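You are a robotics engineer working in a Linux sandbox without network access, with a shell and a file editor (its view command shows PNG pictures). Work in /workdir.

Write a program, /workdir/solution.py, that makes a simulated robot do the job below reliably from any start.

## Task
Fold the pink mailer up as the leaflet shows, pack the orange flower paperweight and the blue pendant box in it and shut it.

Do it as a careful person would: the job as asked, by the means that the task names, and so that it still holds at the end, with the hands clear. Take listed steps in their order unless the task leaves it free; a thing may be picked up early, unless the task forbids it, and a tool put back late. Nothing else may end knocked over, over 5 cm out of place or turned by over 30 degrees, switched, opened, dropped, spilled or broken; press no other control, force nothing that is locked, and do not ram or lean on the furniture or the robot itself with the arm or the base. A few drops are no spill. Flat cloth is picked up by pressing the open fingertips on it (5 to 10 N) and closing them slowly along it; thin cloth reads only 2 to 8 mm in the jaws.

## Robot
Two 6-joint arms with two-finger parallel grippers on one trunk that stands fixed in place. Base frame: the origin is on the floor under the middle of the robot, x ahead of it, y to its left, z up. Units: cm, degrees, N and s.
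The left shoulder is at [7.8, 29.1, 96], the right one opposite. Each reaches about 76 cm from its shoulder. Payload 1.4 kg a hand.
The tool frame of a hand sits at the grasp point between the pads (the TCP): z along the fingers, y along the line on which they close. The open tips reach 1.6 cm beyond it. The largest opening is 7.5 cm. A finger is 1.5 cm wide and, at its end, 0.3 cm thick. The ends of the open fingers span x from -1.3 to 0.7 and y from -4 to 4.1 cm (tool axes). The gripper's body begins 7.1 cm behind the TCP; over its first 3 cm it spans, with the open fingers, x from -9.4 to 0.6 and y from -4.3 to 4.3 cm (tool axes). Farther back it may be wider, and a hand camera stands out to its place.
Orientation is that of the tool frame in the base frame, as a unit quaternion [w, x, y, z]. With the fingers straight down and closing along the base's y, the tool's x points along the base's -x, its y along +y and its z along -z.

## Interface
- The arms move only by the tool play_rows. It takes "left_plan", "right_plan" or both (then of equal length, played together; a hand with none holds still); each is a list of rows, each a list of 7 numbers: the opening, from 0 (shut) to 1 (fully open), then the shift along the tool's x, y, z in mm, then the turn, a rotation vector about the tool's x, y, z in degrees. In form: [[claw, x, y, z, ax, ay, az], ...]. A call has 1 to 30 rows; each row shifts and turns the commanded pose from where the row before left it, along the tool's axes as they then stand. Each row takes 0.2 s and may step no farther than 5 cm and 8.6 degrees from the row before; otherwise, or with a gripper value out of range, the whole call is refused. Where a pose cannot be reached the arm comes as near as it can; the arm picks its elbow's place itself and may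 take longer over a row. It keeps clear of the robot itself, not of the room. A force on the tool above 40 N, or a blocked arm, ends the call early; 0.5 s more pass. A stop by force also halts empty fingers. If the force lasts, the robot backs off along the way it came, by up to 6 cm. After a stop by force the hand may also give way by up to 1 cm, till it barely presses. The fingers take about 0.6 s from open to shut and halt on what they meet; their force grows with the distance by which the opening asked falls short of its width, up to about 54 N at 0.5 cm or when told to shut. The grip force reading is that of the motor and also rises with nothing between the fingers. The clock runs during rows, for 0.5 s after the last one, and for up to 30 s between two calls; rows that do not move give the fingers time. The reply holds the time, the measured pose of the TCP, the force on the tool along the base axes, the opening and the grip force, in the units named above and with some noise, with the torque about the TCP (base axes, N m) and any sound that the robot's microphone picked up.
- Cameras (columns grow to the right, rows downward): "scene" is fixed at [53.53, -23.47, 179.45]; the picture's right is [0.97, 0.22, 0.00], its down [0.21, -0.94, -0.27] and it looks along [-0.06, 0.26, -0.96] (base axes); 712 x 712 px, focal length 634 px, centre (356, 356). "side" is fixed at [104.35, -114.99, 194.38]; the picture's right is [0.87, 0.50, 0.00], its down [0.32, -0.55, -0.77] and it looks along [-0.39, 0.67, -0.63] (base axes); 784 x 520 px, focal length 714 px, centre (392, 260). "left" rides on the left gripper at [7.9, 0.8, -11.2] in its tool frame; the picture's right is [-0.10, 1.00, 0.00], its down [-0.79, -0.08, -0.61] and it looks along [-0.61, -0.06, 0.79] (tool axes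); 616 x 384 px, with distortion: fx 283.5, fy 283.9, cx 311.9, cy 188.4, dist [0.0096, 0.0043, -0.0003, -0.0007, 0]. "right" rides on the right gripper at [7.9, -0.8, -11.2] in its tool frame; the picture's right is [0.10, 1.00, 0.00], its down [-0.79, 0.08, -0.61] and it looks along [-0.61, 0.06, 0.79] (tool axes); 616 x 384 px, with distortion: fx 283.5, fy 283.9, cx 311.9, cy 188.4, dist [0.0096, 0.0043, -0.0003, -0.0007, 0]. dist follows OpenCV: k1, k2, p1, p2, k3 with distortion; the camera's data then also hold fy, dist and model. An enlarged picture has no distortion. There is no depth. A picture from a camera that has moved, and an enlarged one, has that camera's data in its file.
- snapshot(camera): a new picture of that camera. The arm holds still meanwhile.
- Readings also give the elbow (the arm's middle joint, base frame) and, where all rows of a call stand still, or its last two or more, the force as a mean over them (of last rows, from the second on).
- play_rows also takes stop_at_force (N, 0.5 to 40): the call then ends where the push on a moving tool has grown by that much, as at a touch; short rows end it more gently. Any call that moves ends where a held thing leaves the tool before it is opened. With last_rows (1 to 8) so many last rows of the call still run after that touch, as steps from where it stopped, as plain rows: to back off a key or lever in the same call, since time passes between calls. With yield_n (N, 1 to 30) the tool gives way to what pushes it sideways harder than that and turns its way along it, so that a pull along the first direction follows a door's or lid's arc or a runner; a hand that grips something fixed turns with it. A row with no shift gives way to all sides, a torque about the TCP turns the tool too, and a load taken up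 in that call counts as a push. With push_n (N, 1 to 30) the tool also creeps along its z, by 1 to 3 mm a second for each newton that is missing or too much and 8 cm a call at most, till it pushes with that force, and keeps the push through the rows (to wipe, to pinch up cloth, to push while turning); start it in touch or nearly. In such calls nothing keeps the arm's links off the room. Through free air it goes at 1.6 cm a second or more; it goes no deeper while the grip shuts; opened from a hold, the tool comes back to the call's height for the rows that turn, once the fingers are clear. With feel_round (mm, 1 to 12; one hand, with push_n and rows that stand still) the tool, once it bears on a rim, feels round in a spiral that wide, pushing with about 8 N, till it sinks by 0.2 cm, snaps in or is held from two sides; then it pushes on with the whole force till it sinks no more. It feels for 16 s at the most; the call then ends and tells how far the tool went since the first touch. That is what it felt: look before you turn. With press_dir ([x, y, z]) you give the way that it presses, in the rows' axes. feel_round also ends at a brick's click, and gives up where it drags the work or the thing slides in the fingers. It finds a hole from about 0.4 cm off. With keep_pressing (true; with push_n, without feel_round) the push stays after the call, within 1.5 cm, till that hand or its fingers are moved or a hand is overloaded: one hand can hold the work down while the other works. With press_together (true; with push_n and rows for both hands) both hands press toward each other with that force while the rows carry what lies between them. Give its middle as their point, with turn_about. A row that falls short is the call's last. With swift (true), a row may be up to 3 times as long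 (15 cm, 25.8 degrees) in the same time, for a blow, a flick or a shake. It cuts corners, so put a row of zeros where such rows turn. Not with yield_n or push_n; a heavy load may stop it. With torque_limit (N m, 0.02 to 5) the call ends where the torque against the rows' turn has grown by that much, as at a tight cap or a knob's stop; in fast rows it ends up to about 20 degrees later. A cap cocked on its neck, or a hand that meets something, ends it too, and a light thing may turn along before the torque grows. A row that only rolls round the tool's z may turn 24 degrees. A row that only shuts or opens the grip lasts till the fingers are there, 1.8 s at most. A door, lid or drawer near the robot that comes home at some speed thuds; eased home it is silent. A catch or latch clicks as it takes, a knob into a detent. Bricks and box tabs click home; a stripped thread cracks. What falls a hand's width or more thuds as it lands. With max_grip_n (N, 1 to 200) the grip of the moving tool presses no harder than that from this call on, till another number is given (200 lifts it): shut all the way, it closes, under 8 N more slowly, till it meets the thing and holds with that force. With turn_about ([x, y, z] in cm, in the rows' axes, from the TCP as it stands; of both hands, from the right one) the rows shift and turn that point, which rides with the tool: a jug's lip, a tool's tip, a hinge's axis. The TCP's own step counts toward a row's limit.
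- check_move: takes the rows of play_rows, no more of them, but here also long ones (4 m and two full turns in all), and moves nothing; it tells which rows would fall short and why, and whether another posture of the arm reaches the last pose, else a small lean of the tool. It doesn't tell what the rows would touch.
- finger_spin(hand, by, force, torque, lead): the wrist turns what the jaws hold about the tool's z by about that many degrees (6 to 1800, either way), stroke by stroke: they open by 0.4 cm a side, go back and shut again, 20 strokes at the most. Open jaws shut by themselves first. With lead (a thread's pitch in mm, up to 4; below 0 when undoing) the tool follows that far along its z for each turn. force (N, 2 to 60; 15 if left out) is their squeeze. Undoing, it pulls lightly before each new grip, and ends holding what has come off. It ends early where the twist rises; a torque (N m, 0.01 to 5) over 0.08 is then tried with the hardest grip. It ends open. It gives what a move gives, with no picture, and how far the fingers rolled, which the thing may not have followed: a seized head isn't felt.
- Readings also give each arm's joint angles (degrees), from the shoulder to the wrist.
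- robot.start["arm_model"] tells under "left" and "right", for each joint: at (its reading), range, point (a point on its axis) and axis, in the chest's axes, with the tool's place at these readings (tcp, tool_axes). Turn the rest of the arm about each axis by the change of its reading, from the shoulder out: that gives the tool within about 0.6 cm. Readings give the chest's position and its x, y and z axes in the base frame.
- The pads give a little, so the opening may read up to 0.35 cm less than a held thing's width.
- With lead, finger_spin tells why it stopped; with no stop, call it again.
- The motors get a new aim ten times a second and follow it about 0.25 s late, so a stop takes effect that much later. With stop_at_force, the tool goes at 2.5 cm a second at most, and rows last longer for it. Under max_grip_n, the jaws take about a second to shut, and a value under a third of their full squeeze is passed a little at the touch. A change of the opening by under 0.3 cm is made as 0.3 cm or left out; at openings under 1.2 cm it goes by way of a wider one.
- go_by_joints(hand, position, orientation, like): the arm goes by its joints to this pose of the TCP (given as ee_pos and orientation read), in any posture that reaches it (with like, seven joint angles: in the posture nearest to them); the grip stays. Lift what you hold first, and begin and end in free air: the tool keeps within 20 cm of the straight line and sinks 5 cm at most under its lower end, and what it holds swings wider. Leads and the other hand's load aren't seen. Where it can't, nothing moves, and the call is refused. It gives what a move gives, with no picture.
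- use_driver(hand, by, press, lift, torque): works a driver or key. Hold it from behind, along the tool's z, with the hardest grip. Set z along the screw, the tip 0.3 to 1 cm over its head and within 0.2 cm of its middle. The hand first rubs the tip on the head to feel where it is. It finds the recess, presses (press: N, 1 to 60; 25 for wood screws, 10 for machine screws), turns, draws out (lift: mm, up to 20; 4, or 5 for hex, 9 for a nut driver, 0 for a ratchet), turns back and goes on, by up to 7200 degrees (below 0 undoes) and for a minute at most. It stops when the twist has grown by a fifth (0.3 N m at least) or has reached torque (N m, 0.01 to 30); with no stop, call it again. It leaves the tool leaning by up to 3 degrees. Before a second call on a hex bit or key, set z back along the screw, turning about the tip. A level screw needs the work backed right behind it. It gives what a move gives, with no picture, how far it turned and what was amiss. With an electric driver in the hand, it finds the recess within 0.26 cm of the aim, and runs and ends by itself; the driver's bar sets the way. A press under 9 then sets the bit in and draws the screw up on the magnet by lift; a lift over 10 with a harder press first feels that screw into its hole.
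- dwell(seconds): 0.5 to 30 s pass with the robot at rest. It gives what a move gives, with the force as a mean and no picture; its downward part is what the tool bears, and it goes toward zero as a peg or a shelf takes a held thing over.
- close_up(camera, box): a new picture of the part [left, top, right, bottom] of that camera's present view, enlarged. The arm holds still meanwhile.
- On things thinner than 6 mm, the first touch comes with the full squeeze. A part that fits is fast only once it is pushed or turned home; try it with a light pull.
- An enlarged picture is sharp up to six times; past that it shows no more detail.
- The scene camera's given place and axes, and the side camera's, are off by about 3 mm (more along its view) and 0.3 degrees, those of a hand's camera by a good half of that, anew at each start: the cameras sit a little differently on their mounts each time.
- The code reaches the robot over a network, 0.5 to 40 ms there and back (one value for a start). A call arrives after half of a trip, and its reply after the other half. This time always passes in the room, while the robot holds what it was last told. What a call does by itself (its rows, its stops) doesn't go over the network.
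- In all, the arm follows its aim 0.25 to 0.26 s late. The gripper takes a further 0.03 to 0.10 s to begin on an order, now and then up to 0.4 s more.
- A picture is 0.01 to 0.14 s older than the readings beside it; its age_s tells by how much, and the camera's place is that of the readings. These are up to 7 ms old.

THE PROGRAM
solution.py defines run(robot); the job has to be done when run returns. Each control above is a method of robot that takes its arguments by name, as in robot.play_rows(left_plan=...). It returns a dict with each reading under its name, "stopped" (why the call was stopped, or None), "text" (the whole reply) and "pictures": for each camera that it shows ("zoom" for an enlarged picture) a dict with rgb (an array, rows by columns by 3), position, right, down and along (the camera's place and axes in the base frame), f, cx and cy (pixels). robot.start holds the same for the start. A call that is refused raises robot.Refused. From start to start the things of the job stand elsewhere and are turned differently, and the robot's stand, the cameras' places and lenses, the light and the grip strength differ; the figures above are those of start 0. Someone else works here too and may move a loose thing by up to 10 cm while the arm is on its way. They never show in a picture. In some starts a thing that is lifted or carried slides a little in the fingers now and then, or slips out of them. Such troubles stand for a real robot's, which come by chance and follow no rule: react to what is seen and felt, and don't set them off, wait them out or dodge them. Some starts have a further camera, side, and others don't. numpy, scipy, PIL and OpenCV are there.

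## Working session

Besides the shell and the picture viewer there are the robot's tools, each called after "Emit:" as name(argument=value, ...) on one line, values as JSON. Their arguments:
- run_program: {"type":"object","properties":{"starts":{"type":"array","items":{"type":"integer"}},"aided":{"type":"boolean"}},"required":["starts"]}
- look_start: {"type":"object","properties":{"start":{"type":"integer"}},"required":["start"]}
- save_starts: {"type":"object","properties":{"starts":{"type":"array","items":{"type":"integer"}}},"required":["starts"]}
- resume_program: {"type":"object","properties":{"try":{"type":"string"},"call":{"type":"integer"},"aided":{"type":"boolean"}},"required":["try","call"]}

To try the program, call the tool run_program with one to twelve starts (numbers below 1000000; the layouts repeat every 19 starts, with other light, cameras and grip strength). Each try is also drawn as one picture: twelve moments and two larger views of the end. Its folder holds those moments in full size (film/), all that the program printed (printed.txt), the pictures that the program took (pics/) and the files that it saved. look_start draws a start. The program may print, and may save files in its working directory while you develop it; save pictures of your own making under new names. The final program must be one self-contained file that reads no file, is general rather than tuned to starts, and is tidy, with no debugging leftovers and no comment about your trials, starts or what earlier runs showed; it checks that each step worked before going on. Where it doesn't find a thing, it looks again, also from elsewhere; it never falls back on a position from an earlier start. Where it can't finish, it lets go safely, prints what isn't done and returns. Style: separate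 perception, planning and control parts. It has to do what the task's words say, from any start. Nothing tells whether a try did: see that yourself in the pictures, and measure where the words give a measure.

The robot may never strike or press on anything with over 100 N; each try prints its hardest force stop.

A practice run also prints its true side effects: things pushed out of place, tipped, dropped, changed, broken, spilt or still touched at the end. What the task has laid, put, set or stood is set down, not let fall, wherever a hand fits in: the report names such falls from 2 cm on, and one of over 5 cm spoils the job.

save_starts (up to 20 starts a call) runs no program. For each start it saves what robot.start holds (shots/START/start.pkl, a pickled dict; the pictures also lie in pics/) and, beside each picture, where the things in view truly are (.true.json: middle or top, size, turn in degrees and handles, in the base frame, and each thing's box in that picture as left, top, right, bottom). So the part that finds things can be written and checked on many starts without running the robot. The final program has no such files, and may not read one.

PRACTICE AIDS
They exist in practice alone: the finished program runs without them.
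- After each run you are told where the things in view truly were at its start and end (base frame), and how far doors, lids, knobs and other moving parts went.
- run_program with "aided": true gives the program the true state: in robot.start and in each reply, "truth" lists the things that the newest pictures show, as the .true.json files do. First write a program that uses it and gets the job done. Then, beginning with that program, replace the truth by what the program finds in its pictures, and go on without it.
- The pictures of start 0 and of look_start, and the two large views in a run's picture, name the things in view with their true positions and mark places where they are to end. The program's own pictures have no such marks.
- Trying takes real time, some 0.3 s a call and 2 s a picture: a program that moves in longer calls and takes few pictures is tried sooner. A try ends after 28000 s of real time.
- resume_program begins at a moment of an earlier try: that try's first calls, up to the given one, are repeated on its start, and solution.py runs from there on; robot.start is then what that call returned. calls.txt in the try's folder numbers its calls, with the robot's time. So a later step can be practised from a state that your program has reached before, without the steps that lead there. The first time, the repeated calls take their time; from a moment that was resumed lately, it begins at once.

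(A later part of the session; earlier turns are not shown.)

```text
TRUE [ 43.1  11.4 -80. ] FW=90 BW=90 TF=81 RFE=89 RBE=89 ROW=90 RWT=82 RIW=98 RLW=92 LFE=89 LBE=89 LOW=90 LWT=80 LIW=99 LLW=92 | err [ 0.85  0.14 -0.19] RFE=-4 RWT=7 LBE=4 LWT=-17
MARK 767  stage 8 t 0 real 2339
STEP tip the lid call 767
  plan left 11
   in_place [ 0.    0.   -0.03] 0.94 280
TEXT 777 ['stopped in row 18 (left hand): the held thing left the tool; the commanded pose is now the measured one']
LOOK [ 42.99  11.83 -86.92] FW=91 BW=92 L=21 TF=81 RFE=85 RBE=88 ROW=89 RWT=89 RIW=100 RLW=92 LFE=88 LBE=93 LOW=90 LWT=64 LIW=102 LLW=92 cpu 13.1
TRUE [ 42.1  11.7 -87. ] FW=91 BW=90 L=23 TF=79 RFE=89 RBE=89 ROW=90 RWT=82 RIW=98 RLW=92 LFE=90 LBE=89 LOW=90 LWT=80 LIW=99 LLW=92 | err [0.89 0.13 0.08] RFE=-5 RWT=7 LBE=4 LWT=-16 LIW=3
MARK 787  stage 8 t 0 real 2421
STEP shut the lid call 787
  plan left 0
   in_place [0. 0. 0.] 0.94 171
TEXT 799 ['stopped in row 2 (left hand): the held thing left the tool; the commanded pose is now the measured one']
LOOK [ 43.26  11.86 -86.18] FW=89 BW=92 L=91 TF=84 RFE=84 RBE=88 ROW=90 RWT=89 RIW=100 RLW=73 LFE=88 LBE=93 LOW=91 LWT=62 LIW=102 LLW=66 cpu 7.6
TRUE [ 42.4  11.7 -86. ] FW=89 BW=91 L=91 TF=88 RFE=89 RBE=89 ROW=90 RWT=82 RIW=98 RLW=92 LFE=89 LBE=90 LOW=90 LWT=80 LIW=99 LLW=92 | err [ 0.86  0.16 -0.18] TF=-4 RFE=-5 RWT=7 RLW=-19 LBE=4 LWT=-18 LIW=3 LLW=-25
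MARK 817  stage 8 t 0 real 2504

start 65: the program ran to its end; ended at 1744 s after 892 calls; force stops 0; side effects: none; picture: runs/097_start65/film.png
truly, at the start (base frame, cm): pink mailer middle [32.8, 13.3, 74.1], turned -72.0 degrees; orange flower paperweight middle [60.9, -16.5, 76.2], turned 2.0 degrees; pink mailer inside top [33.2, 13.5, 74.3], turned -72.0 degrees; blue pendant box middle [60.5, -6.0, 76.1], turned 7.0 degrees; pink mailer left back ear middle [36.9, 25.9, 74.1], turned to 0.0 degrees (shut 90.0, open 0.0); pink mailer left lid wing middle [44.7, 27.2, 74.1], turned to 0.0 degrees (shut 90.0, open 0.0); pink mailer left outer wall middle [29.4, 24.3, 74.1], turned to -0.0 degrees (shut 90.0, open 0.0); pink mailer back wall middle [40.3, 15.7, 74.1], turned to -0.0 degrees (shut 90.0, open 0.0); pink mailer left wall top middle [28.5, 27.1, 74.1], turned to -0.0 degrees (shut 90.0, open 0.0); pink mailer lid middle [47.6, 18.0, 74.1], turned to -0.0 degrees (shut 90.0, open 0.0); pink mailer left inner wall middle [27.6, 29.9, 74.1], turned to -0.0 degrees (shut 90.0, open 0.0); pink mailer left front ear middle [22.3, 21.3, 74.1], turned to -0.0 degrees (shut 90.0, open 0.0); pink mailer tuck flap middle [54.5, 20.2, 74.1], turned to -0.0 degrees (shut 90.0, open 0.0); pink mailer front wall middle [25.4, 11.0, 74.1], turned to 0.0 degrees (shut 90.0, open 0.0); pink mailer right back ear middle [43.4, 5.4, 74.1], turned to 0.0 degrees (shut 90.0, open 0.0); pink mailer right lid wing middle [50.5, 8.8, 74.1], turned to 0.0 degrees (shut 90.0, open 0.0)
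truly, at the end (base frame, cm): pink mailer middle [38.6, 17.0, 74.1], turned -82.0 degrees; orange flower paperweight middle [60.9, -16.5, 76.2], turned 2.0 degrees; pink mailer inside top [39.0, 17.0, 74.3], turned -82.0 degrees; blue pendant box middle [60.5, -6.0, 76.1], turned 7.0 degrees; pink mailer left front ear middle [34.4, 24.9, 76.8], turned to 90.2 degrees (shut 90.0, open 0.0); pink mailer left inner wall middle [36.2, 34.0, 75.3], turned to 22.3 degrees (shut 90.0, open 0.0); pink mailer left lid wing middle [49.2, 28.1, 81.8], turned to 0.0 degrees (shut 90.0, open 0.0); pink mailer left back ear middle [42.5, 26.1, 77.5], turned to 89.7 degrees (shut 90.0, open 0.0); pink mailer left wall top middle [36.6, 31.3, 74.2], turned to 0.4 degrees (shut 90.0, open 0.0); pink mailer left outer wall middle [37.0, 28.4, 74.2], turned to 0.8 degrees (shut 90.0, open 0.0); pink mailer front wall middle [33.4, 16.2, 76.8], turned to 87.5 degrees (shut 90.0, open 0.0); pink mailer lid middle [50.5, 18.6, 81.8], turned to -1.0 degrees (shut 90.0, open 0.0); pink mailer tuck flap middle [55.4, 19.3, 87.1], turned to -0.0 degrees (shut 90.0, open 0.0); pink mailer back wall middle [45.4, 17.9, 76.1], turned to 48.4 degrees (shut 90.0, open 0.0); pink mailer right inner wall middle [39.9, 7.3, 80.0], turned to 73.3 degrees (shut 90.0, open 0.0); pink mailer right front ear middle [36.7, 7.9, 76.8], turned to 84.5 degrees (shut 90.0, open 0.0)
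truly, parts that move: pink mailer left back ear turns from 90 (shut) to 0 (open) degrees: 0 at the start, 0 to 150.7 on the way, 89.7 at the end; pink mailer left lid wing turns from 90 (shut) to 0 (open) degrees: 0 at the start, 0 to 0 on the way, 0 at the end; pink mailer left outer wall turns from 90 (shut) to 0 (open) degrees: -0 at the start, -0.1 to 2.9 on the way, 0.8 at the end; pink mailer back wall turns from 90 (shut) to 0 (open) degrees: -0 at the start, -0.5 to 89.1 on the way, 48.4 at the end; pink mailer left wall top turns from 90 (shut) to 0 (open) degrees: -0 at the start, -0 to 1.4 on the way, 0.4 at the end; pink mailer lid turns from 90 (shut) to 0 (open) degrees: -0 at the start, -1.1 to 0.4 on the way, -1 at the end; pink mailer left inner wall turns from 90 (shut) to 0 (open) degrees: -0 at the start, -0.1 to 47.4 on the way, 22.3 at the end; pink mailer left front ear turns from 90 (shut) to 0 (open) degrees: -0 at the start, -68.9 to 155.2 on the way, 90.2 at the end
lan_move (array([ 45.,  11., -82.]), 'left', np.float64(0.1), [array([-3. , -5.3,  3.3])]) cpu 0.3
   in_place [-0.    0.01 -0.05] 0.83 258
LOOK [ 44.91  11.35 -81.58] FW=87 BW=48 L=-2 RFE=65 RBE=88 ROW=52 RWT=81 RIW=103 RLW=-4 LFE=90 LBE=90 LOW=2 LWT=3 LIW=21 cpu 3.5
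TRUE [ 44.5  11.  -82. ] FW=86 BW=47 RFE=84 RBE=85 ROW=52 RWT=32 RIW=73 RLW=-1 LFE=90 LBE=90 LIW=22 | err [0.41 0.35 0.42] RFE=-18 RWT=49 RIW=29
MARK 663  stage 5 t 0 real 2233
  plan right 19
   in_place [-0.01  0.    0.02] 0.79 240
LOOK [ 44.3   11.8  -81.75] FW=87 BW=49 L=-1 RFE=63 RBE=87 ROW=53 RWT=81 RIW=106 RLW=-4 LFE=91 LBE=89 LOW=2 LWT=3 LIW=21 cpu 12.8
TRUE [ 43.9  11.4 -82. ] FW=86 BW=48 L=-1 RFE=84 RBE=85 ROW=64 RWT=35 RIW=73 RLW=-1 LFE=90 LBE=90 LIW=22 | err [0.4  0.4  0.25] RFE=-20 ROW=-11 RWT=45 RIW=32
MARK 718  stage 5 t 0 real 2455
STEP roll in the right side call 718
  plan right 18
LOOK [ 43.76  12.32 -81.74] FW=87 BW=49 L=-1 RFE=65 RBE=90 ROW=53 RWT=79 RIW=108 RLW=-4 LFE=91 LBE=90 LOW=1 LWT=2 LIW=21 cpu 12.7
TRUE [ 43.4  12.  -82. ] FW=87 BW=48 RFE=84 RBE=88 ROW=66 RWT=36 RIW=73 RLW=-1 LFE=90 LBE=90 LIW=22 | err [0.36 0.32 0.26] RFE=-19 ROW=-13 RWT=44 RIW=35 RLW=-3
MARK 773  stage 5 t 0 real 2670
STEP roll in the right side call 773
   find_place [ 41  17 -82] cpu 0.6
  move to [ 41  17 -82]
   plan_move (array([ 41.,  17., -82.]), 'left', np.float64(0.1), [array([-3.  , -5.29,  3.3 ])]) cpu 0.3
LOOK [ 40.61  16.75 -82.21] FW=88 BW=46 L=-1 RFE=65 RBE=90 ROW=51 RWT=79 RIW=108 RLW=-2 LFE=91 LBE=90 LOW=1 LWT=2 LIW=21 cpu 3.5
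TRUE [ 40.2  16.4 -83. ] FW=88 BW=46 L=-1 RFE=84 RBE=88 ROW=51 RWT=33 RIW=73 RLW=-1 LFE=90 LBE=90 LIW=22 | err [0.41 0.35 0.79] RFE=-19 RWT=46 RIW=35
MARK 786  stage 5 t 0 real 2700
  plan right 31
LOOK [ 39.82  16.92 -81.86] FW=88 BW=49 L=-2 RFE=-9 RBE=90 ROW=53 RWT=79 RIW=100 RLW=-2 LFE=90 LBE=89 LOW=2 LWT=2 LIW=21 cpu 11.8
TRUE [ 39.4  16.6 -82. ] FW=88 BW=48 L=-1 RFE=84 RBE=88 ROW=61 RWT=35 RIW=73 RLW=-1 LFE=90 LBE=89 LIW=22 | err [0.42 0.32 0.14] RFE=-93 ROW=-8 RWT=44 RIW=27
MARK 841  stage 5 t 0 real 2916
STEP roll in the right side call 841
  plan right 30
LOOK [ 38.97  17.24 -81.68] FW=89 BW=49 L=-2 RFE=-5 RBE=86 ROW=53 RWT=86 RIW=112 RLW=-2 LFE=90 LBE=89 LOW=2 LWT=2 LIW=21 cpu 11.3
TRUE [ 38.6  17.  -82. ] FW=88 BW=48 L=-1 RFE=84 RBE=85 ROW=66 RWT=36 RIW=73 RLW=-1 LFE=90 LBE=90 LIW=22 | err [0.37 0.24 0.32] RFE=-89 ROW=-14 RWT=50 RIW=38
MARK 892  stage 5 t 0 real 3136
STUCK failed to roll in the right side

start 67: the program ran to its end; ended at 1823 s after 887 calls; force stops 0; side effects: none; picture: runs/097_start67/film.png
truly, at the start (base frame, cm): pink mailer middle [26.6, -7.8, 74.1], turned -60.0 degrees; orange flower paperweight middle [35.4, -51.9, 76.2], turned 17.0 degrees; pink mailer inside top [26.9, -7.6, 74.3], turned -60.0 degrees; blue pendant box middle [32.4, -41.9, 76.1], turned 22.0 degrees; pink mailer left back ear middle [27.7, 5.3, 74.1], turned to 0.0 degrees (shut 90.0, open 0.0); pink mailer back wall middle [33.3, -3.8, 74.1], turned to -0.0 degrees (shut 90.0, open 0.0); pink mailer left outer wall middle [20.8, 2.1, 74.1], turned to -0.0 degrees (shut 90.0, open 0.0); pink mailer left wall top middle [19.2, 4.7, 74.1], turned to -0.0 degrees (shut 90.0, open 0.0); pink mailer left lid wing middle [35.1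, 8.4, 74.1], turned to 0.0 degrees (shut 90.0, open 0.0); pink mailer lid middle [39.9, 0.0, 74.1], turned to -0.0 degrees (shut 90.0, open 0.0); pink mailer left inner wall middle [17.8, 7.2, 74.1], turned to -0.0 degrees (shut 90.0, open 0.0); pink mailer left front ear middle [14.5, -2.4, 74.1], turned to -0.0 degrees (shut 90.0, open 0.0); pink mailer front wall middle [19.9, -11.7, 74.1], turned to 0.0 degrees (shut 90.0, open 0.0); pink mailer right back ear middle [38.6, -13.1, 74.1], turned to 0.0 degrees (shut 90.0, open 0.0); pink mailer tuck flap middle [46.2, 3.7, 74.1], turned to -0.0 degrees (shut 90.0, open 0.0); pink mailer right lid wing middle [44.8, -8.2, 74.1], turned to 0.0 degrees (shut 90.0, open 0.0)
truly, at the end (base frame, cm): pink mailer middle [45.8, 11.0, 74.1], turned -81.0 degrees; orange flower paperweight middle [46.5, 7.3, 75.4], turned 114.0 degrees; pink mailer inside top [46.2, 11.0, 74.3], turned -81.0 degrees; blue pendant box middle [45.7, 14.2, 75.3], turned 96.0 degrees; pink mailer left wall top middle [44.5, 19.4, 79.5], turned to 81.1 degrees (shut 90.0, open 0.0); purple gift board middle [33.8, -46.2, 74.5], turned 17.0 degrees; pink mailer left outer wall middle [44.4, 19.7, 76.8], turned to 89.5 degrees (shut 90.0, open 0.0); pink mailer left lid wing middle [44.6, 18.6, 77.4], turned to 90.0 degrees (shut 90.0, open 0.0); pink mailer left inner wall middle [44.5, 19.0, 77.0], turned to 98.0 degrees (shut 90.0, open 0.0); pink mailer left back ear middle [47.3, 19.8, 76.6], turned to 89.5 degrees (shut 90.0, open 0.0); pink mailer lid middle [45.8, 11.0, 79.3], turned to 90.5 degrees (shut 90.0, open 0.0); pink mailer tuck flap middle [40.9, 10.2, 76.8], turned to 89.0 degrees (shut 90.0, open 0.0); pink mailer front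 wall middle [40.6, 10.2, 76.8], turned to 89.3 degrees (shut 90.0, open 0.0); pink mailer back wall middle [50.8, 11.7, 76.8], turned to 91.2 degrees (shut 90.0, open 0.0); pink mailer right wall top middle [47.0, 2.5, 79.5], turned to 80.7 degrees (shut 90.0, open 0.0); pink mailer right lid wing middle [46.9, 3.4, 77.4], turned to 91.4 degrees (shut 90.0, open 0.0)
truly, parts that move: pink mailer left back ear turns from 90 (shut) to 0 (open) degrees: 0 at the start, 0 to 157.9 on the way, 89.5 at the end; pink mailer back wall turns from 90 (shut) to 0 (open) degrees: -0 at the start, -0 to 91.5 on the way, 91.2 at the end; pink mailer left outer wall turns from 90 (shut) to 0 (open) degrees: -0 at the start, -0.4 to 90.6 on the way, 89.5 at the end; pink mailer left wall top turns from 90 (shut) to 0 (open) degrees: -0 at the start, -0.1 to 92 on the way, 81.1 at the end; pink mailer left lid wing turns from 90 (shut) to 0 (open) degrees: 0 at the start, 0 to 151.1 on the way, 90 at the end; pink mailer lid turns from 90 (shut) to 0 (open) degrees: -0 at the start, -1.9 to 91.4 on the way, 90.5 at the end; pink mailer left inner wall turns from 90 (shut) to 0 (open) degrees: -0 at the start, -0 to 110.9 on the way, 98 at the end; pink mailer left front ear turns from 90 (shut) to 0 (open) degrees: -0 at the start, -36.9 to 159.7 on the way, 89.4 at the end
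]
   plan_move (array([ 44.,  12., -80.]), 'left', np.float64(2.4), [array([ 3.  , -5.08,  3.3 ])]) cpu 0.3
   in_place [ 0.01  0.01 -0.08] 0.94 144
LOOK [ 43.89  11.62 -80.87] FW=91 BW=91 L=-2 TF=1 RFE=88 RBE=89 ROW=90 RWT=94 RIW=94 RLW=91 LFE=92 LBE=88 LOW=90 LWT=93 LIW=100 LLW=90 cpu 3.3
TRUE [ 44.8  11.4 -81. ] FW=91 BW=90 RFE=90 RBE=89 ROW=90 RWT=81 RIW=98 RLW=91 LFE=89 LBE=90 LOW=90 LWT=81 LIW=98 LLW=90 | err [-0.91  0.22  0.13] RWT=13 RIW=-4 LWT=12
MARK 802  stage 8 t 0 real 2739
  plan right 18
   in_place [ 0.01  0.   -0.03] 0.95 180
LOOK [ 43.97  11.59 -80.78] FW=91 BW=90 TF=52 RFE=88 RBE=89 ROW=90 RWT=94 RIW=94 RLW=91 LFE=88 LBE=88 LOW=90 LWT=92 LIW=100 LLW=90 cpu 4.3
TRUE [ 44.8  11.4 -81. ] FW=90 BW=89 TF=51 RFE=89 RBE=89 ROW=90 RWT=81 RIW=98 RLW=91 LFE=89 LBE=89 LOW=90 LWT=81 LIW=98 LLW=90 | err [-0.83  0.19  0.22] RWT=13 RIW=-4 LWT=11
MARK 823  stage 8 t 0 real 2864
STEP fold in the tuck flap call 823
  plan left 2
   in_place [ 0.   -0.    0.02] 0.96 340
LOOK [ 44.26  11.65 -81.27] FW=91 BW=91 TF=84 RFE=88 RBE=89 ROW=90 RWT=94 RIW=94 RLW=91 LFE=88 LBE=88 LOW=90 LWT=92 LIW=100 LLW=90 cpu 3.9
TRUE [ 45.1  11.4 -81. ] FW=90 BW=91 L=1 TF=82 RFE=89 RBE=89 ROW=90 RWT=81 RIW=98 RLW=91 LFE=89 LBE=90 LOW=90 LWT=81 LIW=98 LLW=90 | err [-0.84  0.25 -0.27] RWT=14 RIW=-4 LWT=11
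MARK 839  stage 8 t 0 real 2916
STEP tip the lid call 839
  plan left 9
   in_place [ 0.01 -0.01  0.08] 0.95 318
TEXT 844 ['stopped in row 22 (left hand): the held thing left the tool; the commanded pose is now the measured one']
TEXT 852 ['stopped in row 1 (left hand): the held thing left the tool; the commanded pose is now the measured one']
LOOK [ 43.98  10.95 -82.2 ] FW=91 BW=92 L=30 TF=85 RFE=88 RBE=89 ROW=91 RWT=94 RIW=94 RLW=92 LFE=88 LBE=88 LOW=91 LWT=92 LIW=100 LLW=90 cpu 6.2
TRUE [ 44.9  10.7 -82. ] FW=91 BW=91 L=31 TF=82 RFE=90 RBE=90 ROW=90 RWT=81 RIW=98 RLW=91 LFE=89 LBE=90 LOW=90 LWT=81 LIW=98 LLW=90 | err [-0.92  0.25 -0.2 ] TF=4 RWT=14 RIW=-4 LWT=11
MARK 860  stage 8 t 0 real 2998
STEP shut the lid call 860
  plan left 0
   in_place [-0.    0.    0.01] 0.94 190
LOOK [ 44.86  11.25 -81.15] FW=90 BW=92 L=92 TF=84 RFE=88 RBE=89 ROW=91 RWT=95 RIW=94 RLW=71 LFE=88 LBE=88 LOW=90 LWT=92 LIW=100 LLW=88 cpu 7.7
TRUE [ 45.8  11.  -81. ] FW=89 BW=91 L=90 TF=89 RFE=89 RBE=90 ROW=90 RWT=81 RIW=98 RLW=91 LFE=89 LBE=90 LOW=90 LWT=81 LIW=98 LLW=90 | err [-0.94  0.25 -0.15] TF=-5 RWT=14 RIW=-4 RLW=-20 LWT=11
MARK 887  stage 8 t 0 real 3073

start 69: the program ran to its end; ended at 1634 s after 820 calls; force stops 0; side effects: none; picture: runs/097_start69/film.png
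truly, at the start (base frame, cm): pink mailer middle [32.3, 10.8, 74.1], turned -57.0 degrees; orange flower paperweight middle [54.6, -11.0, 76.2], turned -41.0 degrees; pink mailer inside top [32.6, 11.1, 74.3], turned -57.0 degrees; blue pendant box middle [61.6, -3.1, 76.1], turned -36.0 degrees; pink mailer left outer wall middle [25.9, 20.4, 74.1], turned to -0.0 degrees (shut 90.0, open 0.0); pink mailer back wall middle [38.8, 15.1, 74.1], turned to -0.0 degrees (shut 90.0, open 0.0); pink mailer front wall middle [25.8, 6.6, 74.1], turned to 0.0 degrees (shut 90.0, open 0.0); pink mailer left back ear middle [32.7, 24.0, 74.1], turned to 0.0 degrees (shut 90.0, open 0.0); pink mailer left wall top middle [24.3, 22.9, 74.1], turned to -0.0 degrees (shut 90.0, open 0.0); pink mailer left front ear middle [19.9, 15.6, 74.1], turned to -0.0 degrees (shut 90.0, open 0.0); pink mailer left inner wall middle [22.7, 25.3, 74.1], turned to -0.0 degrees (shut 90.0, open 0.0); pink mailer lid middle [45.1, 19.3, 74.1], turned to -0.0 degrees (shut 90.0, open 0.0); pink mailer right outer wall middle [38.6, 1.2, 74.1], turned to -0.0 degrees (shut 90.0, open 0.0); pink mailer left lid wing middle [39.9, 27.4, 74.1], turned to 0.0 degrees (shut 90.0, open 0.0); pink mailer right back ear middle [44.6, 6.1, 74.1], turned to 0.0 degrees (shut 90.0, open 0.0); pink mailer right front ear middle [31.8, -2.3, 74.1], turned to -0.0 degrees (shut 90.0, open 0.0)
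truly, at the end (base frame, cm): pink mailer middle [44.5, 10.2, 74.1], turned -81.0 degrees; orange flower paperweight middle [45.4, 6.4, 75.4], turned -20.0 degrees; pink mailer inside top [44.9, 10.3, 74.3], turned -81.0 degrees; blue pendant box middle [43.6, 12.6, 75.3], turned -80.0 degrees; pink mailer left wall top middle [43.1, 18.6, 79.5], turned to 80.4 degrees (shut 90.0, open 0.0); pink mailer left front ear middle [40.2, 18.2, 76.7], turned to 89.4 degrees (shut 90.0, open 0.0); mailer leaflet middle [52.2, 44.5, 87.3], turned -52.0 degrees; pink mailer left outer wall middle [43.1, 19.0, 76.8], turned to 89.5 degrees (shut 90.0, open 0.0); pink mailer left lid wing middle [43.3, 17.8, 77.3], turned to 91.6 degrees (shut 90.0, open 0.0); pink mailer left inner wall middle [43.2, 18.3, 77.0], turned to 98.7 degrees (shut 90.0, open 0.0); pink mailer left back ear middle [46.0, 19.1, 76.6], turned to 89.5 degrees (shut 90.0, open 0.0); pink mailer lid middle [44.5, 10.2, 79.2], turned to 91.2 degrees (shut 90.0, open 0.0); pink mailer front wall middle [39.4, 9.4, 76.8], turned to 89.3 degrees (shut 90.0, open 0.0); pink mailer tuck flap middle [39.7, 9.4, 76.7], turned to 88.3 degrees (shut 90.0, open 0.0); pink mailer back wall middle [49.5, 11.0, 76.8], turned to 91.2 degrees (shut 90.0, open 0.0); pink mailer right wall top middle [45.8, 1.8, 79.5], turned to 80.2 degrees (shut 90.0, open 0.0)
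truly, parts that move: pink mailer left outer wall turns from 90 (shut) to 0 (open) degrees: -0 at the start, -0 to 90.5 on the way, 89.5 at the end; pink mailer back wall turns from 90 (shut) to 0 (open) degrees: -0 at the start, -0 to 91.5 on the way, 91.2 at the end; pink mailer front wall turns from 90 (shut) to 0 (open) degrees: 0 at the start, 0 to 154.1 on the way, 89.3 at the end; pink mailer left back ear turns from 90 (shut) to 0 (open) degrees: 0 at the start, 0 to 153.8 on the way, 89.5 at the end; pink mailer left wall top turns from 90 (shut) to 0 (open) degrees: -0 at the start, -0 to 91 on the way, 80.4 at the end; pink mailer left front ear turns from 90 (shut) to 0 (open) degrees: -0 at the start, -56.7 to 153.2 on the way, 89.4 at the end; pink mailer left inner wall turns from 90 (shut) to 0 (open) degrees: -0 at the start, -0.1 to 107.5 on the way, 98.7 at the end; pink mailer lid turns from 90 (shut) to 0 (open) degrees: -0 at the start, -2.3 to 91.5 on the way, 91.2 at the end
  12., -80.]), 'left', np.float64(2.3), [array([ 3.  , -5.08,  3.3 ])]) cpu 0.3
   in_place [ 0.02  0.04 -0.13] 0.94 112
LOOK [ 44.23  12.05 -80.73] FW=91 BW=91 L=-2 RFE=92 RBE=90 ROW=90 RWT=90 RIW=97 RLW=91 LFE=88 LBE=88 LOW=90 LWT=91 LIW=98 LLW=92 cpu 4.0
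TRUE [ 44.6  11.9 -81. ] FW=90 BW=90 RFE=89 RBE=89 ROW=90 RWT=80 RIW=99 RLW=90 LFE=89 LBE=89 LOW=90 LWT=80 LIW=99 LLW=92 | err [-0.37  0.15  0.27] RWT=10 LWT=11
MARK 731  stage 8 t 0 real 2519
  plan right 19
   in_place [ 0.01  0.02 -0.05] 0.93 150
TEXT 743 ['the left forearm leant on something, up to 6 N']
LOOK [ 44.32  11.83 -80.69] FW=91 BW=90 L=-2 TF=51 RFE=92 RBE=90 ROW=90 RWT=91 RIW=97 RLW=91 LFE=88 LBE=88 LOW=90 LWT=91 LIW=98 LLW=92 cpu 4.7
TRUE [ 44.7  11.6 -81. ] FW=90 BW=89 TF=50 RFE=89 RBE=89 ROW=90 RWT=80 RIW=99 RLW=90 LFE=89 LBE=89 LOW=90 LWT=80 LIW=99 LLW=92 | err [-0.38  0.23  0.31] RWT=10 LWT=11
MARK 754  stage 8 t 0 real 2648
STEP fold in the tuck flap call 754
  plan left 3
   in_place [0.   0.01 0.02] 0.95 292
TEXT 759 ['stopped in row 22 (left hand): the held thing left the tool; the commanded pose is now the measured one']
LOOK [ 44.05  11.48 -80.96] FW=91 BW=91 L=-1 TF=83 RFE=92 RBE=90 ROW=91 RWT=91 RIW=97 RLW=91 LFE=88 LBE=88 LOW=90 LWT=92 LIW=98 LLW=92 cpu 4.6
TRUE [ 44.5  11.3 -81. ] FW=90 BW=90 TF=82 RFE=89 RBE=89 ROW=90 RWT=80 RIW=99 RLW=90 LFE=89 LBE=89 LOW=90 LWT=80 LIW=99 LLW=92 | err [-0.45  0.18  0.04] RWT=11 LWT=11
MARK 773  stage 8 t 0 real 2709
STEP tip the lid call 773
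  plan left 9
   in_place [0.01 0.01 0.1 ] 0.95 251
TEXT 778 ['stopped in row 22 (left hand): the held thing left the tool; the commanded pose is now the measured one']
LOOK [ 43.6   10.21 -82.54] FW=91 BW=92 L=29 TF=85 RFE=96 RBE=90 ROW=91 RWT=91 RIW=97 RLW=91 LFE=88 LBE=88 LOW=90 LWT=92 LIW=98 LLW=93 cpu 13.3
TRUE [ 44.  10. -83.] FW=91 BW=91 L=30 TF=82 RFE=89 RBE=89 ROW=90 RWT=80 RIW=99 RLW=90 LFE=90 LBE=90 LOW=90 LWT=80 LIW=99 LLW=92 | err [-0.4   0.21  0.46] RFE=7 RWT=11 LWT=11
MARK 792  stage 8 t 0 real 2789
STEP shut the lid call 792
  plan left 0
   in_place [-0.    0.02  0.01] 0.93 85
LOOK [ 44.07  10.46 -80.8 ] FW=90 BW=92 L=93 TF=83 RFE=96 RBE=90 ROW=91 RWT=91 RIW=97 RLW=73 LFE=88 LBE=88 LOW=90 LWT=92 LIW=98 LLW=66 cpu 7.3
TRUE [ 44.5  10.2 -81. ] FW=89 BW=91 L=91 TF=88 RFE=89 RBE=89 ROW=90 RWT=80 RIW=99 RLW=90 LFE=89 LBE=90 LOW=90 LWT=80 LIW=99 LLW=92 | err [-0.43  0.26  0.2 ] TF=-5 RFE=7 RWT=11 RLW=-17 LWT=11 LLW=-26
MARK 820  stage 8 t 0 real 2873

start 72: the program ran to its end; ended at 1570 s after 786 calls; force stops 0; side effects: pm board was pushed out of place; picture: runs/097_start72/film.png
truly, at the start (base frame, cm): pink mailer middle [30.5, 13.3, 74.1], turned -18.0 degrees; orange flower paperweight middle [49.9, -14.7, 76.2], turned 39.0 degrees; pink mailer inside top [30.6, 13.7, 74.3], turned -18.0 degrees; blue pendant box middle [43.3, -6.6, 76.1], turned 44.0 degrees; pink mailer back wall middle [32.9, 20.7, 74.1], turned to -0.0 degrees (shut 90.0, open 0.0); pink mailer lid middle [35.2, 28.0, 74.1], turned to -0.0 degrees (shut 90.0, open 0.0); pink mailer left back ear middle [22.6, 23.9, 74.1], turned to 0.0 degrees (shut 90.0, open 0.0); pink mailer right back ear middle [43.1, 17.3, 74.1], turned to 0.0 degrees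 (shut 90.0, open 0.0); pink mailer left lid wing middle [26.1, 31.0, 74.1], turned to 0.0 degrees (shut 90.0, open 0.0); pink mailer right lid wing middle [44.4, 25.1, 74.1], turned to 0.0 degrees (shut 90.0, open 0.0); pink mailer tuck flap middle [37.4, 34.9, 74.1], turned to -0.0 degrees (shut 90.0, open 0.0); pink mailer left outer wall middle [19.5, 16.8, 74.1], turned to -0.0 degrees (shut 90.0, open 0.0); pink mailer right outer wall middle [41.4, 9.8, 74.1], turned to -0.0 degrees (shut 90.0, open 0.0); pink mailer front wall middle [28.1, 5.9, 74.1], turned to 0.0 degrees (shut 90.0, open 0.0); pink mailer left wall top middle [16.7, 17.7, 74.1], turned to -0.0 degrees (shut 90.0, open 0.0); pink mailer right wall top middle [44.3, 8.9, 74.1], turned to -0.0 degrees (shut 90.0, open 0.0)
truly, at the end (base frame, cm): pink mailer middle [41.3, 16.6, 74.1], turned -87.0 degrees; orange flower paperweight middle [41.6, 13.0, 75.4], turned 140.0 degrees; pink mailer inside top [41.7, 16.6, 74.3], turned -87.0 degrees; blue pendant box middle [40.8, 20.0, 75.3], turned 90.0 degrees; pink mailer left wall top middle [40.9, 25.1, 79.5], turned to 86.1 degrees (shut 90.0, open 0.0); pink mailer left front ear middle [37.9, 25.0, 76.7], turned to 89.4 degrees (shut 90.0, open 0.0); pink mailer left lid wing middle [41.0, 24.2, 77.4], turned to 92.4 degrees (shut 90.0, open 0.0); pink mailer left outer wall middle [40.9, 25.5, 76.8], turned to 89.5 degrees (shut 90.0, open 0.0); pink mailer left inner wall middle [40.9, 24.8, 76.9], turned to 93.1 degrees (shut 90.0, open 0.0); pink mailer left back ear middle [43.7, 25.3, 76.6], turned to 89.4 degrees (shut 90.0, open 0.0); pink mailer lid middle [41.3, 16.6, 79.3], turned to 90.7 degrees (shut 90.0, open 0.0); pink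 mailer front wall middle [36.1, 16.4, 76.8], turned to 89.3 degrees (shut 90.0, open 0.0); pink mailer tuck flap middle [36.4, 16.4, 76.8], turned to 88.8 degrees (shut 90.0, open 0.0); mailer leaflet middle [56.6, 37.9, 87.3], turned -59.0 degrees; pink mailer back wall middle [46.4, 16.9, 76.8], turned to 91.1 degrees (shut 90.0, open 0.0); pink mailer right wall top middle [41.7, 8.1, 79.5], turned to 79.8 degrees (shut 90.0, open 0.0)
truly, parts that move: pink mailer back wall turns from 90 (shut) to 0 (open) degrees: -0 at the start, -0.3 to 91.5 on the way, 91.1 at the end; pink mailer lid turns from 90 (shut) to 0 (open) degrees: -0 at the start, -2 to 91.3 on the way, 90.7 at the end; pink mailer left back ear turns from 90 (shut) to 0 (open) degrees: 0 at the start, 0 to 148.5 on the way, 89.4 at the end; pink mailer right back ear turns from 90 (shut) to 0 (open) degrees: 0 at the start, 0 to 145.9 on the way, 89.5 at the end; pink mailer left lid wing turns from 90 (shut) to 0 (open) degrees: 0 at the start, 0 to 154.9 on the way, 92.4 at the end; pink mailer right lid wing turns from 90 (shut) to 0 (open) degrees: 0 at the start, -3.6 to 152.1 on the way, 90.3 at the end; pink mailer tuck flap turns from 90 (shut) to 0 (open) degrees: -0 at the start, -0.8 to 137.4 on the way, 88.8 at the end; pink mailer left outer wall turns from 90 (shut) to 0 (open) degrees: -0 at the start, -0.3 to 90.6 on the way, 89.5 at the end
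0 LWT=80 LIW=99 LLW=92 | err [-0.18  0.03  0.07] RWT=3 RIW=7 LFE=-6 LWT=6 LIW=4
MARK 680  stage 7 t 0 real 2555
STEP fold in the right lid wing call 680
  plan right 16
   in_place [-0.    0.01 -0.01] 0.88 212
LOOK [ 40.1   16.92 -86.76] FW=91 BW=91 L=-2 TF=1 RFE=92 RBE=87 ROW=91 RWT=83 RIW=106 RLW=91 LFE=84 LBE=90 LOW=90 LWT=86 LIW=103 LLW=93 cpu 3.8
TRUE [ 40.3  16.9 -87. ] FW=90 BW=90 RFE=89 RBE=89 ROW=90 RWT=80 RIW=99 RLW=90 LFE=89 LBE=89 LOW=90 LWT=84 LIW=95 LLW=92 | err [-0.2   0.02  0.24] RWT=3 RIW=7 LFE=-5 LIW=8
MARK 705  stage 7 t 0 real 2675
STAGE tuck the lid in
STEP bend the tuck flap call 705
  plan right 22
   in_place [-0.    0.01  0.01] 0.89 210
LOOK [ 40.32  17.08 -86.81] FW=91 BW=90 TF=51 RFE=92 RBE=87 ROW=91 RWT=83 RIW=106 RLW=92 LFE=92 LBE=90 LOW=90 LWT=86 LIW=103 LLW=92 cpu 3.9
TRUE [ 40.5  17.1 -87. ] FW=90 BW=90 L=1 TF=50 RFE=90 RBE=89 ROW=90 RWT=80 RIW=99 RLW=90 LFE=89 LBE=89 LOW=90 LWT=86 LIW=93 LLW=92 | err [-0.18 -0.02  0.19] RWT=3 RIW=7 LIW=10
MARK 728  stage 8 t 0 real 2804
STEP fold in the tuck flap call 728
  plan left 0
   in_place [-0.01  0.01  0.01] 0.81 143
LOOK [ 40.24  17.01 -86.57] FW=91 BW=91 TF=83 RFE=92 RBE=87 ROW=91 RWT=83 RIW=106 RLW=92 LFE=92 LBE=90 LOW=90 LWT=86 LIW=103 LLW=92 cpu 1.6
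TRUE [ 40.5  17.  -86. ] FW=90 BW=90 TF=82 RFE=90 RBE=89 ROW=90 RWT=80 RIW=99 RLW=90 LFE=89 LBE=89 LOW=90 LWT=86 LIW=93 LLW=92 | err [-0.26  0.01 -0.57] RWT=3 RIW=7 LIW=10
MARK 744  stage 8 t 0 real 2859
STEP tip the lid call 744
  plan left 7
   in_place [0.01 0.   0.01] 0.86 104
TEXT 756 ['stopped in row 1 (left hand): the held thing left the tool; the commanded pose is now the measured one']
LOOK [ 40.17  16.32 -86.6 ] FW=91 BW=91 L=30 TF=83 RFE=92 RBE=87 ROW=91 RWT=83 RIW=106 RLW=90 LFE=92 LBE=90 LOW=90 LWT=86 LIW=103 LLW=92 cpu 5.0
TRUE [ 40.4  16.3 -86. ] FW=90 BW=91 L=31 TF=82 RFE=90 RBE=90 ROW=90 RWT=80 RIW=99 RLW=90 LFE=89 LBE=89 LOW=90 LWT=86 LIW=93 LLW=92 | err [-0.23  0.02 -0.6 ] RWT=3 RIW=7 LIW=10
MARK 763  stage 8 t 0 real 2925
STEP shut the lid call 763
  plan left 0
   in_place [-0.    0.    0.11] 0.95 140
LOOK [ 41.07  16.67 -87.29] FW=90 BW=92 L=91 TF=85 RFE=92 RBE=87 ROW=91 RWT=83 RIW=106 RLW=71 LFE=92 LBE=90 LOW=90 LWT=86 LIW=104 LLW=69 cpu 7.3
TRUE [ 41.3  16.6 -87. ] FW=89 BW=91 L=91 TF=89 RFE=89 RBE=90 ROW=90 RWT=80 RIW=99 RLW=90 LFE=89 LBE=89 LOW=90 LWT=86 LIW=93 LLW=92 | err [-0.23  0.07 -0.29] TF=-4 RWT=3 RIW=7 RLW=-19 LIW=11 LLW=-24
MARK 786  stage 8 t 0 real 3009

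start 74: the program ran to its end; ended at 1411 s after 760 calls; force stops 0; side effects: none; picture: runs/097_start74/film.png
truly, at the start (base frame, cm): pink mailer middle [38.3, 10.7, 74.1], turned -7.0 degrees; orange flower paperweight middle [60.4, -5.4, 76.2], turned 138.0 degrees; pink mailer inside top [38.4, 11.1, 74.3], turned -7.0 degrees; blue pendant box middle [53.4, -13.3, 76.1], turned 143.0 degrees; pink mailer left back ear middle [28.6, 19.6, 74.1], turned to 0.0 degrees (shut 90.0, open 0.0); pink mailer left outer wall middle [26.9, 12.1, 74.1], turned to -0.0 degrees (shut 90.0, open 0.0); pink mailer left wall top middle [24.0, 12.5, 74.1], turned to -0.0 degrees (shut 90.0, open 0.0); pink mailer left inner wall middle [21.1, 12.8, 74.1], turned to -0.0 degrees (shut 90.0, open 0.0); pink mailer back wall middle [39.3, 18.5, 74.1], turned to -0.0 degrees (shut 90.0, open 0.0); pink mailer left lid wing middle [30.6, 27.3, 74.1], turned to 0.0 degrees (shut 90.0, open 0.0); pink mailer left front ear middle [26.8, 4.4, 74.1], turned to -0.0 degrees (shut 90.0, open 0.0); pink mailer lid middle [40.2, 26.1, 74.1], turned to -0.0 degrees (shut 90.0, open 0.0); pink mailer front wall middle [37.4, 3.0, 74.1], turned to 0.0 degrees (shut 90.0, open 0.0); pink mailer right back ear middle [49.9, 17.1, 74.1], turned to 0.0 degrees (shut 90.0, open 0.0); pink mailer right outer wall middle [49.8, 9.4, 74.1], turned to -0.0 degrees (shut 90.0, open 0.0); pink mailer tuck flap middle [41.0, 33.3, 74.1], turned to -0.0 degrees (shut 90.0, open 0.0)
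truly, at the end (base frame, cm): pink mailer middle [42.9, 12.4, 74.1], turned -83.0 degrees; orange flower paperweight middle [60.4, -5.4, 76.2], turned 138.0 degrees; pink mailer inside top [43.3, 12.4, 74.3], turned -83.0 degrees; blue pendant box middle [53.4, -13.3, 76.1], turned 143.0 degrees; pink mailer left inner wall middle [40.7, 29.4, 75.1], turned to 20.8 degrees (shut 90.0, open 0.0); pink mailer left front ear middle [38.8, 20.2, 76.8], turned to 95.8 degrees (shut 90.0, open 0.0); pink mailer left wall top middle [41.0, 26.7, 74.2], turned to -0.1 degrees (shut 90.0, open 0.0); pink mailer left outer wall middle [41.4, 23.8, 74.2], turned to 0.6 degrees (shut 90.0, open 0.0); pink mailer left back ear middle [46.9, 21.5, 77.5], turned to 88.7 degrees (shut 90.0, open 0.0); pink mailer left lid wing middle [53.7, 23.5, 81.8], turned to 0.0 degrees (shut 90.0, open 0.0); pink mailer front wall middle [37.6, 11.7, 76.8], turned to 86.8 degrees (shut 90.0, open 0.0); mailer leaflet middle [57.9, 38.9, 87.3], turned -49.0 degrees; pink mailer lid middle [54.9, 13.9, 81.7], turned to -0.8 degrees (shut 90.0, open 0.0); pink mailer tuck flap middle [59.8, 14.6, 87.0], turned to -0.0 degrees (shut 90.0, open 0.0); pink mailer back wall middle [49.8, 13.3, 76.1], turned to 47.6 degrees (shut 90.0, open 0.0); pink mailer right inner wall middle [44.1, 2.7, 79.9], turned to 64.5 degrees (shut 90.0, open 0.0)
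truly, parts that move: pink mailer left back ear turns from 90 (shut) to 0 (open) degrees: 0 at the start, -0.5 to 149.1 on the way, 88.7 at the end; pink mailer left outer wall turns from 90 (shut) to 0 (open) degrees: -0 at the start, -0.1 to 2.8 on the way, 0.6 at the end; pink mailer left wall top turns from 90 (shut) to 0 (open) degrees: -0 at the start, -0.1 to 0.6 on the way, -0.1 at the end; pink mailer left inner wall turns from 90 (shut) to 0 (open) degrees: -0 at the start, -0 to 44.6 on the way, 20.8 at the end; pink mailer back wall turns from 90 (shut) to 0 (open) degrees: -0 at the start, -0.2 to 86.4 on the way, 47.6 at the end; pink mailer left lid wing turns from 90 (shut) to 0 (open) degrees: 0 at the start, 0 to 0 on the way, 0 at the end; pink mailer left front ear turns from 90 (shut) to 0 (open) degrees: -0 at the start, -31.7 to 165.1 on the way, 95.8 at the end; pink mailer lid turns from 90 (shut) to 0 (open) degrees: -0 at the start, -1.1 to 0.5 on the way, -0.8 at the end
ight side call 507
   find_place [ 43  14 -82] cpu 0.5
  move to [ 43  14 -82]
   plan_move (array([ 43.,  14., -82.]), 'left', np.float64(0.1), [array([-3. , -5.3,  3.3])]) cpu 0.3
   in_place [-0.    0.   -0.05] 0.90 212
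LOOK [ 42.7   13.78 -82.32] FW=87 BW=43 L=-1 RFE=63 RBE=84 ROW=53 RWT=32 RIW=56 LFE=99 LBE=89 LOW=1 LWT=-2 LIW=22 LLW=1 cpu 2.4
TRUE [ 42.8  13.7 -82. ] FW=86 BW=43 RFE=89 RBE=83 ROW=52 RWT=42 RIW=64 LFE=98 LBE=89 LIW=21 | err [-0.1   0.08 -0.32] RFE=-26 RWT=-10 RIW=-8
MARK 521  stage 5 t 0 real 1594
  plan right 18
   in_place [-0.    0.    0.02] 0.88 269
LOOK [ 41.77  14.64 -82.83] FW=87 BW=46 L=-1 RFE=83 RBE=86 ROW=51 RWT=51 RIW=58 RLW=1 LFE=99 LBE=89 LOW=2 LWT=-2 LIW=22 LLW=1 cpu 21.2
TRUE [ 41.9  14.6 -83. ] FW=86 BW=46 RFE=89 RBE=84 ROW=64 RWT=46 RIW=64 LFE=98 LBE=89 LIW=21 | err [-0.13  0.04  0.17] RFE=-6 ROW=-12 RWT=5 RIW=-6
MARK 579  stage 5 t 0 real 1818
STEP roll in the right side call 579
  plan right 19
LOOK [ 40.65  15.4  -82.84] FW=89 BW=46 RFE=79 RBE=83 ROW=51 RWT=42 RIW=115 LFE=100 LBE=89 LOW=2 LWT=-3 LIW=21 LLW=2 cpu 16.0
TRUE [ 40.7  15.3 -83. ] FW=88 BW=47 L=-1 RFE=89 RBE=81 ROW=68 RWT=45 RIW=64 LFE=99 LBE=89 LIW=21 | err [-0.05  0.1   0.16] RFE=-10 ROW=-17 RWT=-4 RIW=51
MARK 635  stage 5 t 0 real 2031
STEP roll in the right side call 635
   find_place [ 45  11 -82] cpu 0.5
  move to [ 45  11 -82]
   plan_move (array([ 45.,  11., -82.]), 'left', np.float64(0.1), [array([-3. , -5.2,  3.3])]) cpu 0.3
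LOOK [ 44.36  10.98 -81.63] FW=86 BW=44 RFE=65 RBE=83 ROW=51 RWT=40 RIW=66 LFE=100 LBE=89 LOW=1 LWT=-2 LIW=22 LLW=2 cpu 6.0
TRUE [ 44.5  10.9 -82. ] FW=85 BW=45 L=-1 RFE=89 RBE=82 ROW=51 RWT=43 RIW=64 LFE=99 LBE=89 LIW=21 | err [-0.14  0.08  0.37] RFE=-25
MARK 648  stage 5 t 0 real 2065
  plan right 17
LOOK [ 43.53  11.77 -81.93] FW=87 BW=46 RFE=65 RBE=87 ROW=51 RWT=48 RIW=56 LFE=98 LBE=89 LOW=1 LWT=-2 LIW=22 LLW=2 cpu 7.1
TRUE [ 43.6  11.7 -82. ] FW=86 BW=47 RFE=88 RBE=87 ROW=64 RWT=47 RIW=65 LFE=96 LBE=89 LIW=21 | err [-0.07  0.07  0.07] RFE=-23 ROW=-13 RIW=-9
MARK 705  stage 5 t 0 real 2274
STEP roll in the right side call 705
  plan right 17
LOOK [ 42.79  12.45 -82.67] FW=88 BW=47 RFE=65 RBE=85 ROW=52 RWT=15 RIW=90 LFE=97 LBE=89 LOW=1 LWT=-1 LIW=22 LLW=2 cpu 7.5
TRUE [ 42.9  12.4 -83. ] FW=87 BW=48 RFE=89 RBE=83 ROW=67 RWT=45 RIW=64 LFE=96 LBE=89 LIW=21 | err [-0.11  0.05  0.33] RFE=-24 ROW=-15 RWT=-31 RIW=26
MARK 760  stage 5 t 0 real 2479
STUCK failed to roll in the right side

start 75: the program ran to its end; ended at 1723 s after 857 calls; force stops 1, the hardest at 40 N; side effects: none; picture: runs/097_start75/film.png
truly, at the start (base frame, cm): pink mailer middle [46.5, 23.7, 74.1], turned -114.0 degrees; orange flower paperweight middle [49.0, -13.9, 76.2], turned -143.0 degrees; pink mailer inside top [46.9, 23.6, 74.3], turned -114.0 degrees; blue pendant box middle [55.3, -22.3, 76.1], turned -138.0 degrees; pink mailer right front ear middle [35.2, 17.1, 74.1], turned to -0.0 degrees (shut 90.0, open 0.0); pink mailer right outer wall middle [41.8, 13.2, 74.1], turned to -0.0 degrees (shut 90.0, open 0.0); pink mailer right wall top middle [40.6, 10.5, 74.1], turned to -0.0 degrees (shut 90.0, open 0.0); pink mailer front wall middle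 [39.4, 26.9, 74.1], turned to 0.0 degrees (shut 90.0, open 0.0); pink mailer right inner wall middle [39.4, 7.9, 74.1], turned to -0.0 degrees (shut 90.0, open 0.0); pink mailer right back ear middle [49.2, 10.8, 74.1], turned to 0.0 degrees (shut 90.0, open 0.0); pink mailer back wall middle [53.7, 20.6, 74.1], turned to -0.0 degrees (shut 90.0, open 0.0); pink mailer left front ear middle [43.9, 36.7, 74.1], turned to -0.0 degrees (shut 90.0, open 0.0); pink mailer left outer wall middle [51.2, 34.2, 74.1], turned to -0.0 degrees (shut 90.0, open 0.0); pink mailer right lid wing middle [56.8, 8.6, 74.1], turned to 0.0 degrees (shut 90.0, open 0.0); pink mailer lid middle [60.6, 17.4, 74.1], turned to -0.0 degrees (shut 90.0, open 0.0); pink mailer left wall top middle [52.5, 37.0, 74.1], turned to -0.0 degrees (shut 90.0, open 0.0)
truly, at the end (base frame, cm): pink mailer middle [43.9, 11.8, 74.1], turned -82.0 degrees; orange flower paperweight middle [44.8, 8.0, 75.4], turned -88.0 degrees; pink mailer inside top [44.3, 11.9, 74.3], turned -82.0 degrees; blue pendant box middle [43.7, 15.0, 75.3], turned -83.0 degrees; pink mailer left wall top middle [42.7, 20.3, 79.5], turned to 81.5 degrees (shut 90.0, open 0.0); pink mailer left front ear middle [39.8, 19.9, 76.7], turned to 89.4 degrees (shut 90.0, open 0.0); pink mailer left outer wall middle [42.7, 20.6, 76.8], turned to 89.5 degrees (shut 90.0, open 0.0); pink mailer left lid wing middle [42.9, 19.4, 77.3], turned to 91.7 degrees (shut 90.0, open 0.0); pink mailer left inner wall middle [42.8, 19.9, 77.0], turned to 97.6 degrees (shut 90.0, open 0.0); pink mailer left back ear middle [45.6, 20.7, 76.6], turned to 89.5 degrees (shut 90.0, open 0.0); pink mailer lid middle [43.9, 11.9, 79.2], turned to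 91.4 degrees (shut 90.0, open 0.0); pink mailer front wall middle [38.8, 11.1, 76.8], turned to 89.3 degrees (shut 90.0, open 0.0); pink mailer tuck flap middle [39.1, 11.2, 76.7], turned to 88.1 degrees (shut 90.0, open 0.0); pink mailer back wall middle [48.9, 12.5, 76.8], turned to 91.1 degrees (shut 90.0, open 0.0); purple gift board middle [52.6, -18.7, 74.5], turned -143.0 degrees; pink mailer right wall top middle [45.1, 3.4, 79.5], turned to 81.8 degrees (shut 90.0, open 0.0)
truly, parts that move: pink mailer right front ear turns from 90 (shut) to 0 (open) degrees: -0 at the start, -74.9 to 156.1 on the way, 89.4 at the end; pink mailer right outer wall turns from 90 (shut) to 0 (open) degrees: -0 at the start, -0 to 90.8 on the way, 89.5 at the end; pink mailer right wall top turns from 90 (shut) to 0 (open) degrees: -0 at the start, -0.1 to 97.4 on the way, 81.8 at the end; pink mailer front wall turns from 90 (shut) to 0 (open) degrees: 0 at the start, 0 to 159.8 on the way, 89.3 at the end; pink mailer right inner wall turns from 90 (shut) to 0 (open) degrees: -0 at the start, -0.1 to 107.1 on the way, 97.3 at the end; pink mailer right back ear turns from 90 (shut) to 0 (open) degrees: 0 at the start, 0 to 147.6 on the way, 89.4 at the end; pink mailer back wall turns from 90 (shut) to 0 (open) degrees: -0 at the start, -0 to 91.5 on the way, 91.1 at the end; pink mailer left front ear turns from 90 (shut) to 0 (open) degrees: -0 at the start, -74.9 to 158.5 on the way, 89.4 at the end
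place [-0.01  0.   -0.17] 0.85 113
LOOK [ 44.75  14.03 -78.14] FW=91 BW=91 TF=49 RFE=88 RBE=88 ROW=90 RWT=88 RIW=99 RLW=89 LFE=96 LBE=93 LOW=90 LWT=66 LIW=108 LLW=92 cpu 2.5
TRUE [ 44.3  13.9 -78. ] FW=90 BW=90 L=1 TF=49 RFE=89 RBE=89 ROW=90 RWT=82 RIW=97 RLW=88 LFE=89 LBE=89 LOW=90 LWT=82 LIW=98 LLW=92 | err [ 0.45  0.13 -0.14] RWT=6 LFE=7 LBE=3 LWT=-16 LIW=10
MARK 778  stage 8 t 0 real 2571
   plan_move (array([ 44.,  12., -80.]), 'left', np.float64(9.2), [array([ 3.  , -5.09,  3.3 ])]) cpu 0.2
   in_place [ 0.01  0.   -0.13] 0.84 62
LOOK [ 44.17  12.26 -79.26] FW=91 BW=91 TF=49 RFE=88 RBE=88 ROW=90 RWT=88 RIW=99 RLW=89 LFE=96 LBE=93 LOW=90 LWT=65 LIW=108 LLW=92 cpu 2.5
TRUE [ 43.7  12.1 -79. ] FW=90 BW=90 TF=49 RFE=89 RBE=89 ROW=90 RWT=82 RIW=97 RLW=88 LFE=89 LBE=89 LOW=90 LWT=82 LIW=98 LLW=92 | err [ 0.47  0.16 -0.26] RWT=7 LFE=7 LBE=3 LWT=-16 LIW=10
MARK 789  stage 8 t 0 real 2599
  plan left 2
   in_place [ 0.01 -0.    0.  ] 0.87 83
TEXT 794 ['stopped in row 21 (left hand): the held thing left the tool; the commanded pose is now the measured one']
LOOK [ 44.16  11.94 -79.22] FW=91 BW=91 TF=83 RFE=88 RBE=88 ROW=90 RWT=88 RIW=99 RLW=88 LFE=96 LBE=93 LOW=90 LWT=65 LIW=107 LLW=92 cpu 3.8
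TRUE [ 43.7  11.8 -79. ] FW=90 BW=90 TF=81 RFE=89 RBE=89 ROW=90 RWT=82 RIW=97 RLW=88 LFE=89 LBE=89 LOW=90 LWT=82 LIW=98 LLW=92 | err [ 0.46  0.14 -0.22] RWT=7 LFE=6 LBE=3 LWT=-17 LIW=10
MARK 809  stage 8 t 0 real 2655
STEP tip the lid call 809
  plan left 9
   in_place [ 0.01 -0.01 -0.03] 0.90 64
TEXT 819 ['stopped in row 2 (left hand): the held thing left the tool; the commanded pose is now the measured one']
LOOK [ 43.66  11.67 -82.7 ] FW=91 BW=92 L=26 TF=84 RFE=88 RBE=88 ROW=90 RWT=88 RIW=99 RLW=88 LFE=96 LBE=93 LOW=90 LWT=65 LIW=107 LLW=93 cpu 13.0
TRUE [ 43.2  11.5 -83. ] FW=91 BW=90 L=27 TF=81 RFE=89 RBE=89 ROW=90 RWT=82 RIW=97 RLW=88 LFE=90 LBE=89 LOW=90 LWT=82 LIW=98 LLW=92 | err [0.46 0.17 0.3 ] RWT=7 LFE=6 LBE=3 LWT=-16 LIW=10
MARK 828  stage 8 t 0 real 2734
STEP shut the lid call 828
  plan left 0
   in_place [ 0.01 -0.01 -0.01] 0.88 41
LOOK [ 44.42  11.96 -82.11] FW=90 BW=91 L=91 TF=112 RFE=88 RBE=88 ROW=90 RWT=89 RIW=99 RLW=75 LFE=96 LBE=93 LOW=90 LWT=64 LIW=107 LLW=64 cpu 7.5
TRUE [ 43.9  11.8 -82. ] FW=89 BW=91 L=91 TF=88 RFE=89 RBE=89 ROW=90 RWT=82 RIW=97 RLW=89 LFE=89 LBE=90 LOW=90 LWT=82 LIW=98 LLW=92 | err [ 0.52  0.16 -0.11] TF=24 RWT=7 RLW=-14 LFE=6 LBE=3 LWT=-17 LIW=10 LLW=-27
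MARK 857  stage 8 t 0 real 2819
```

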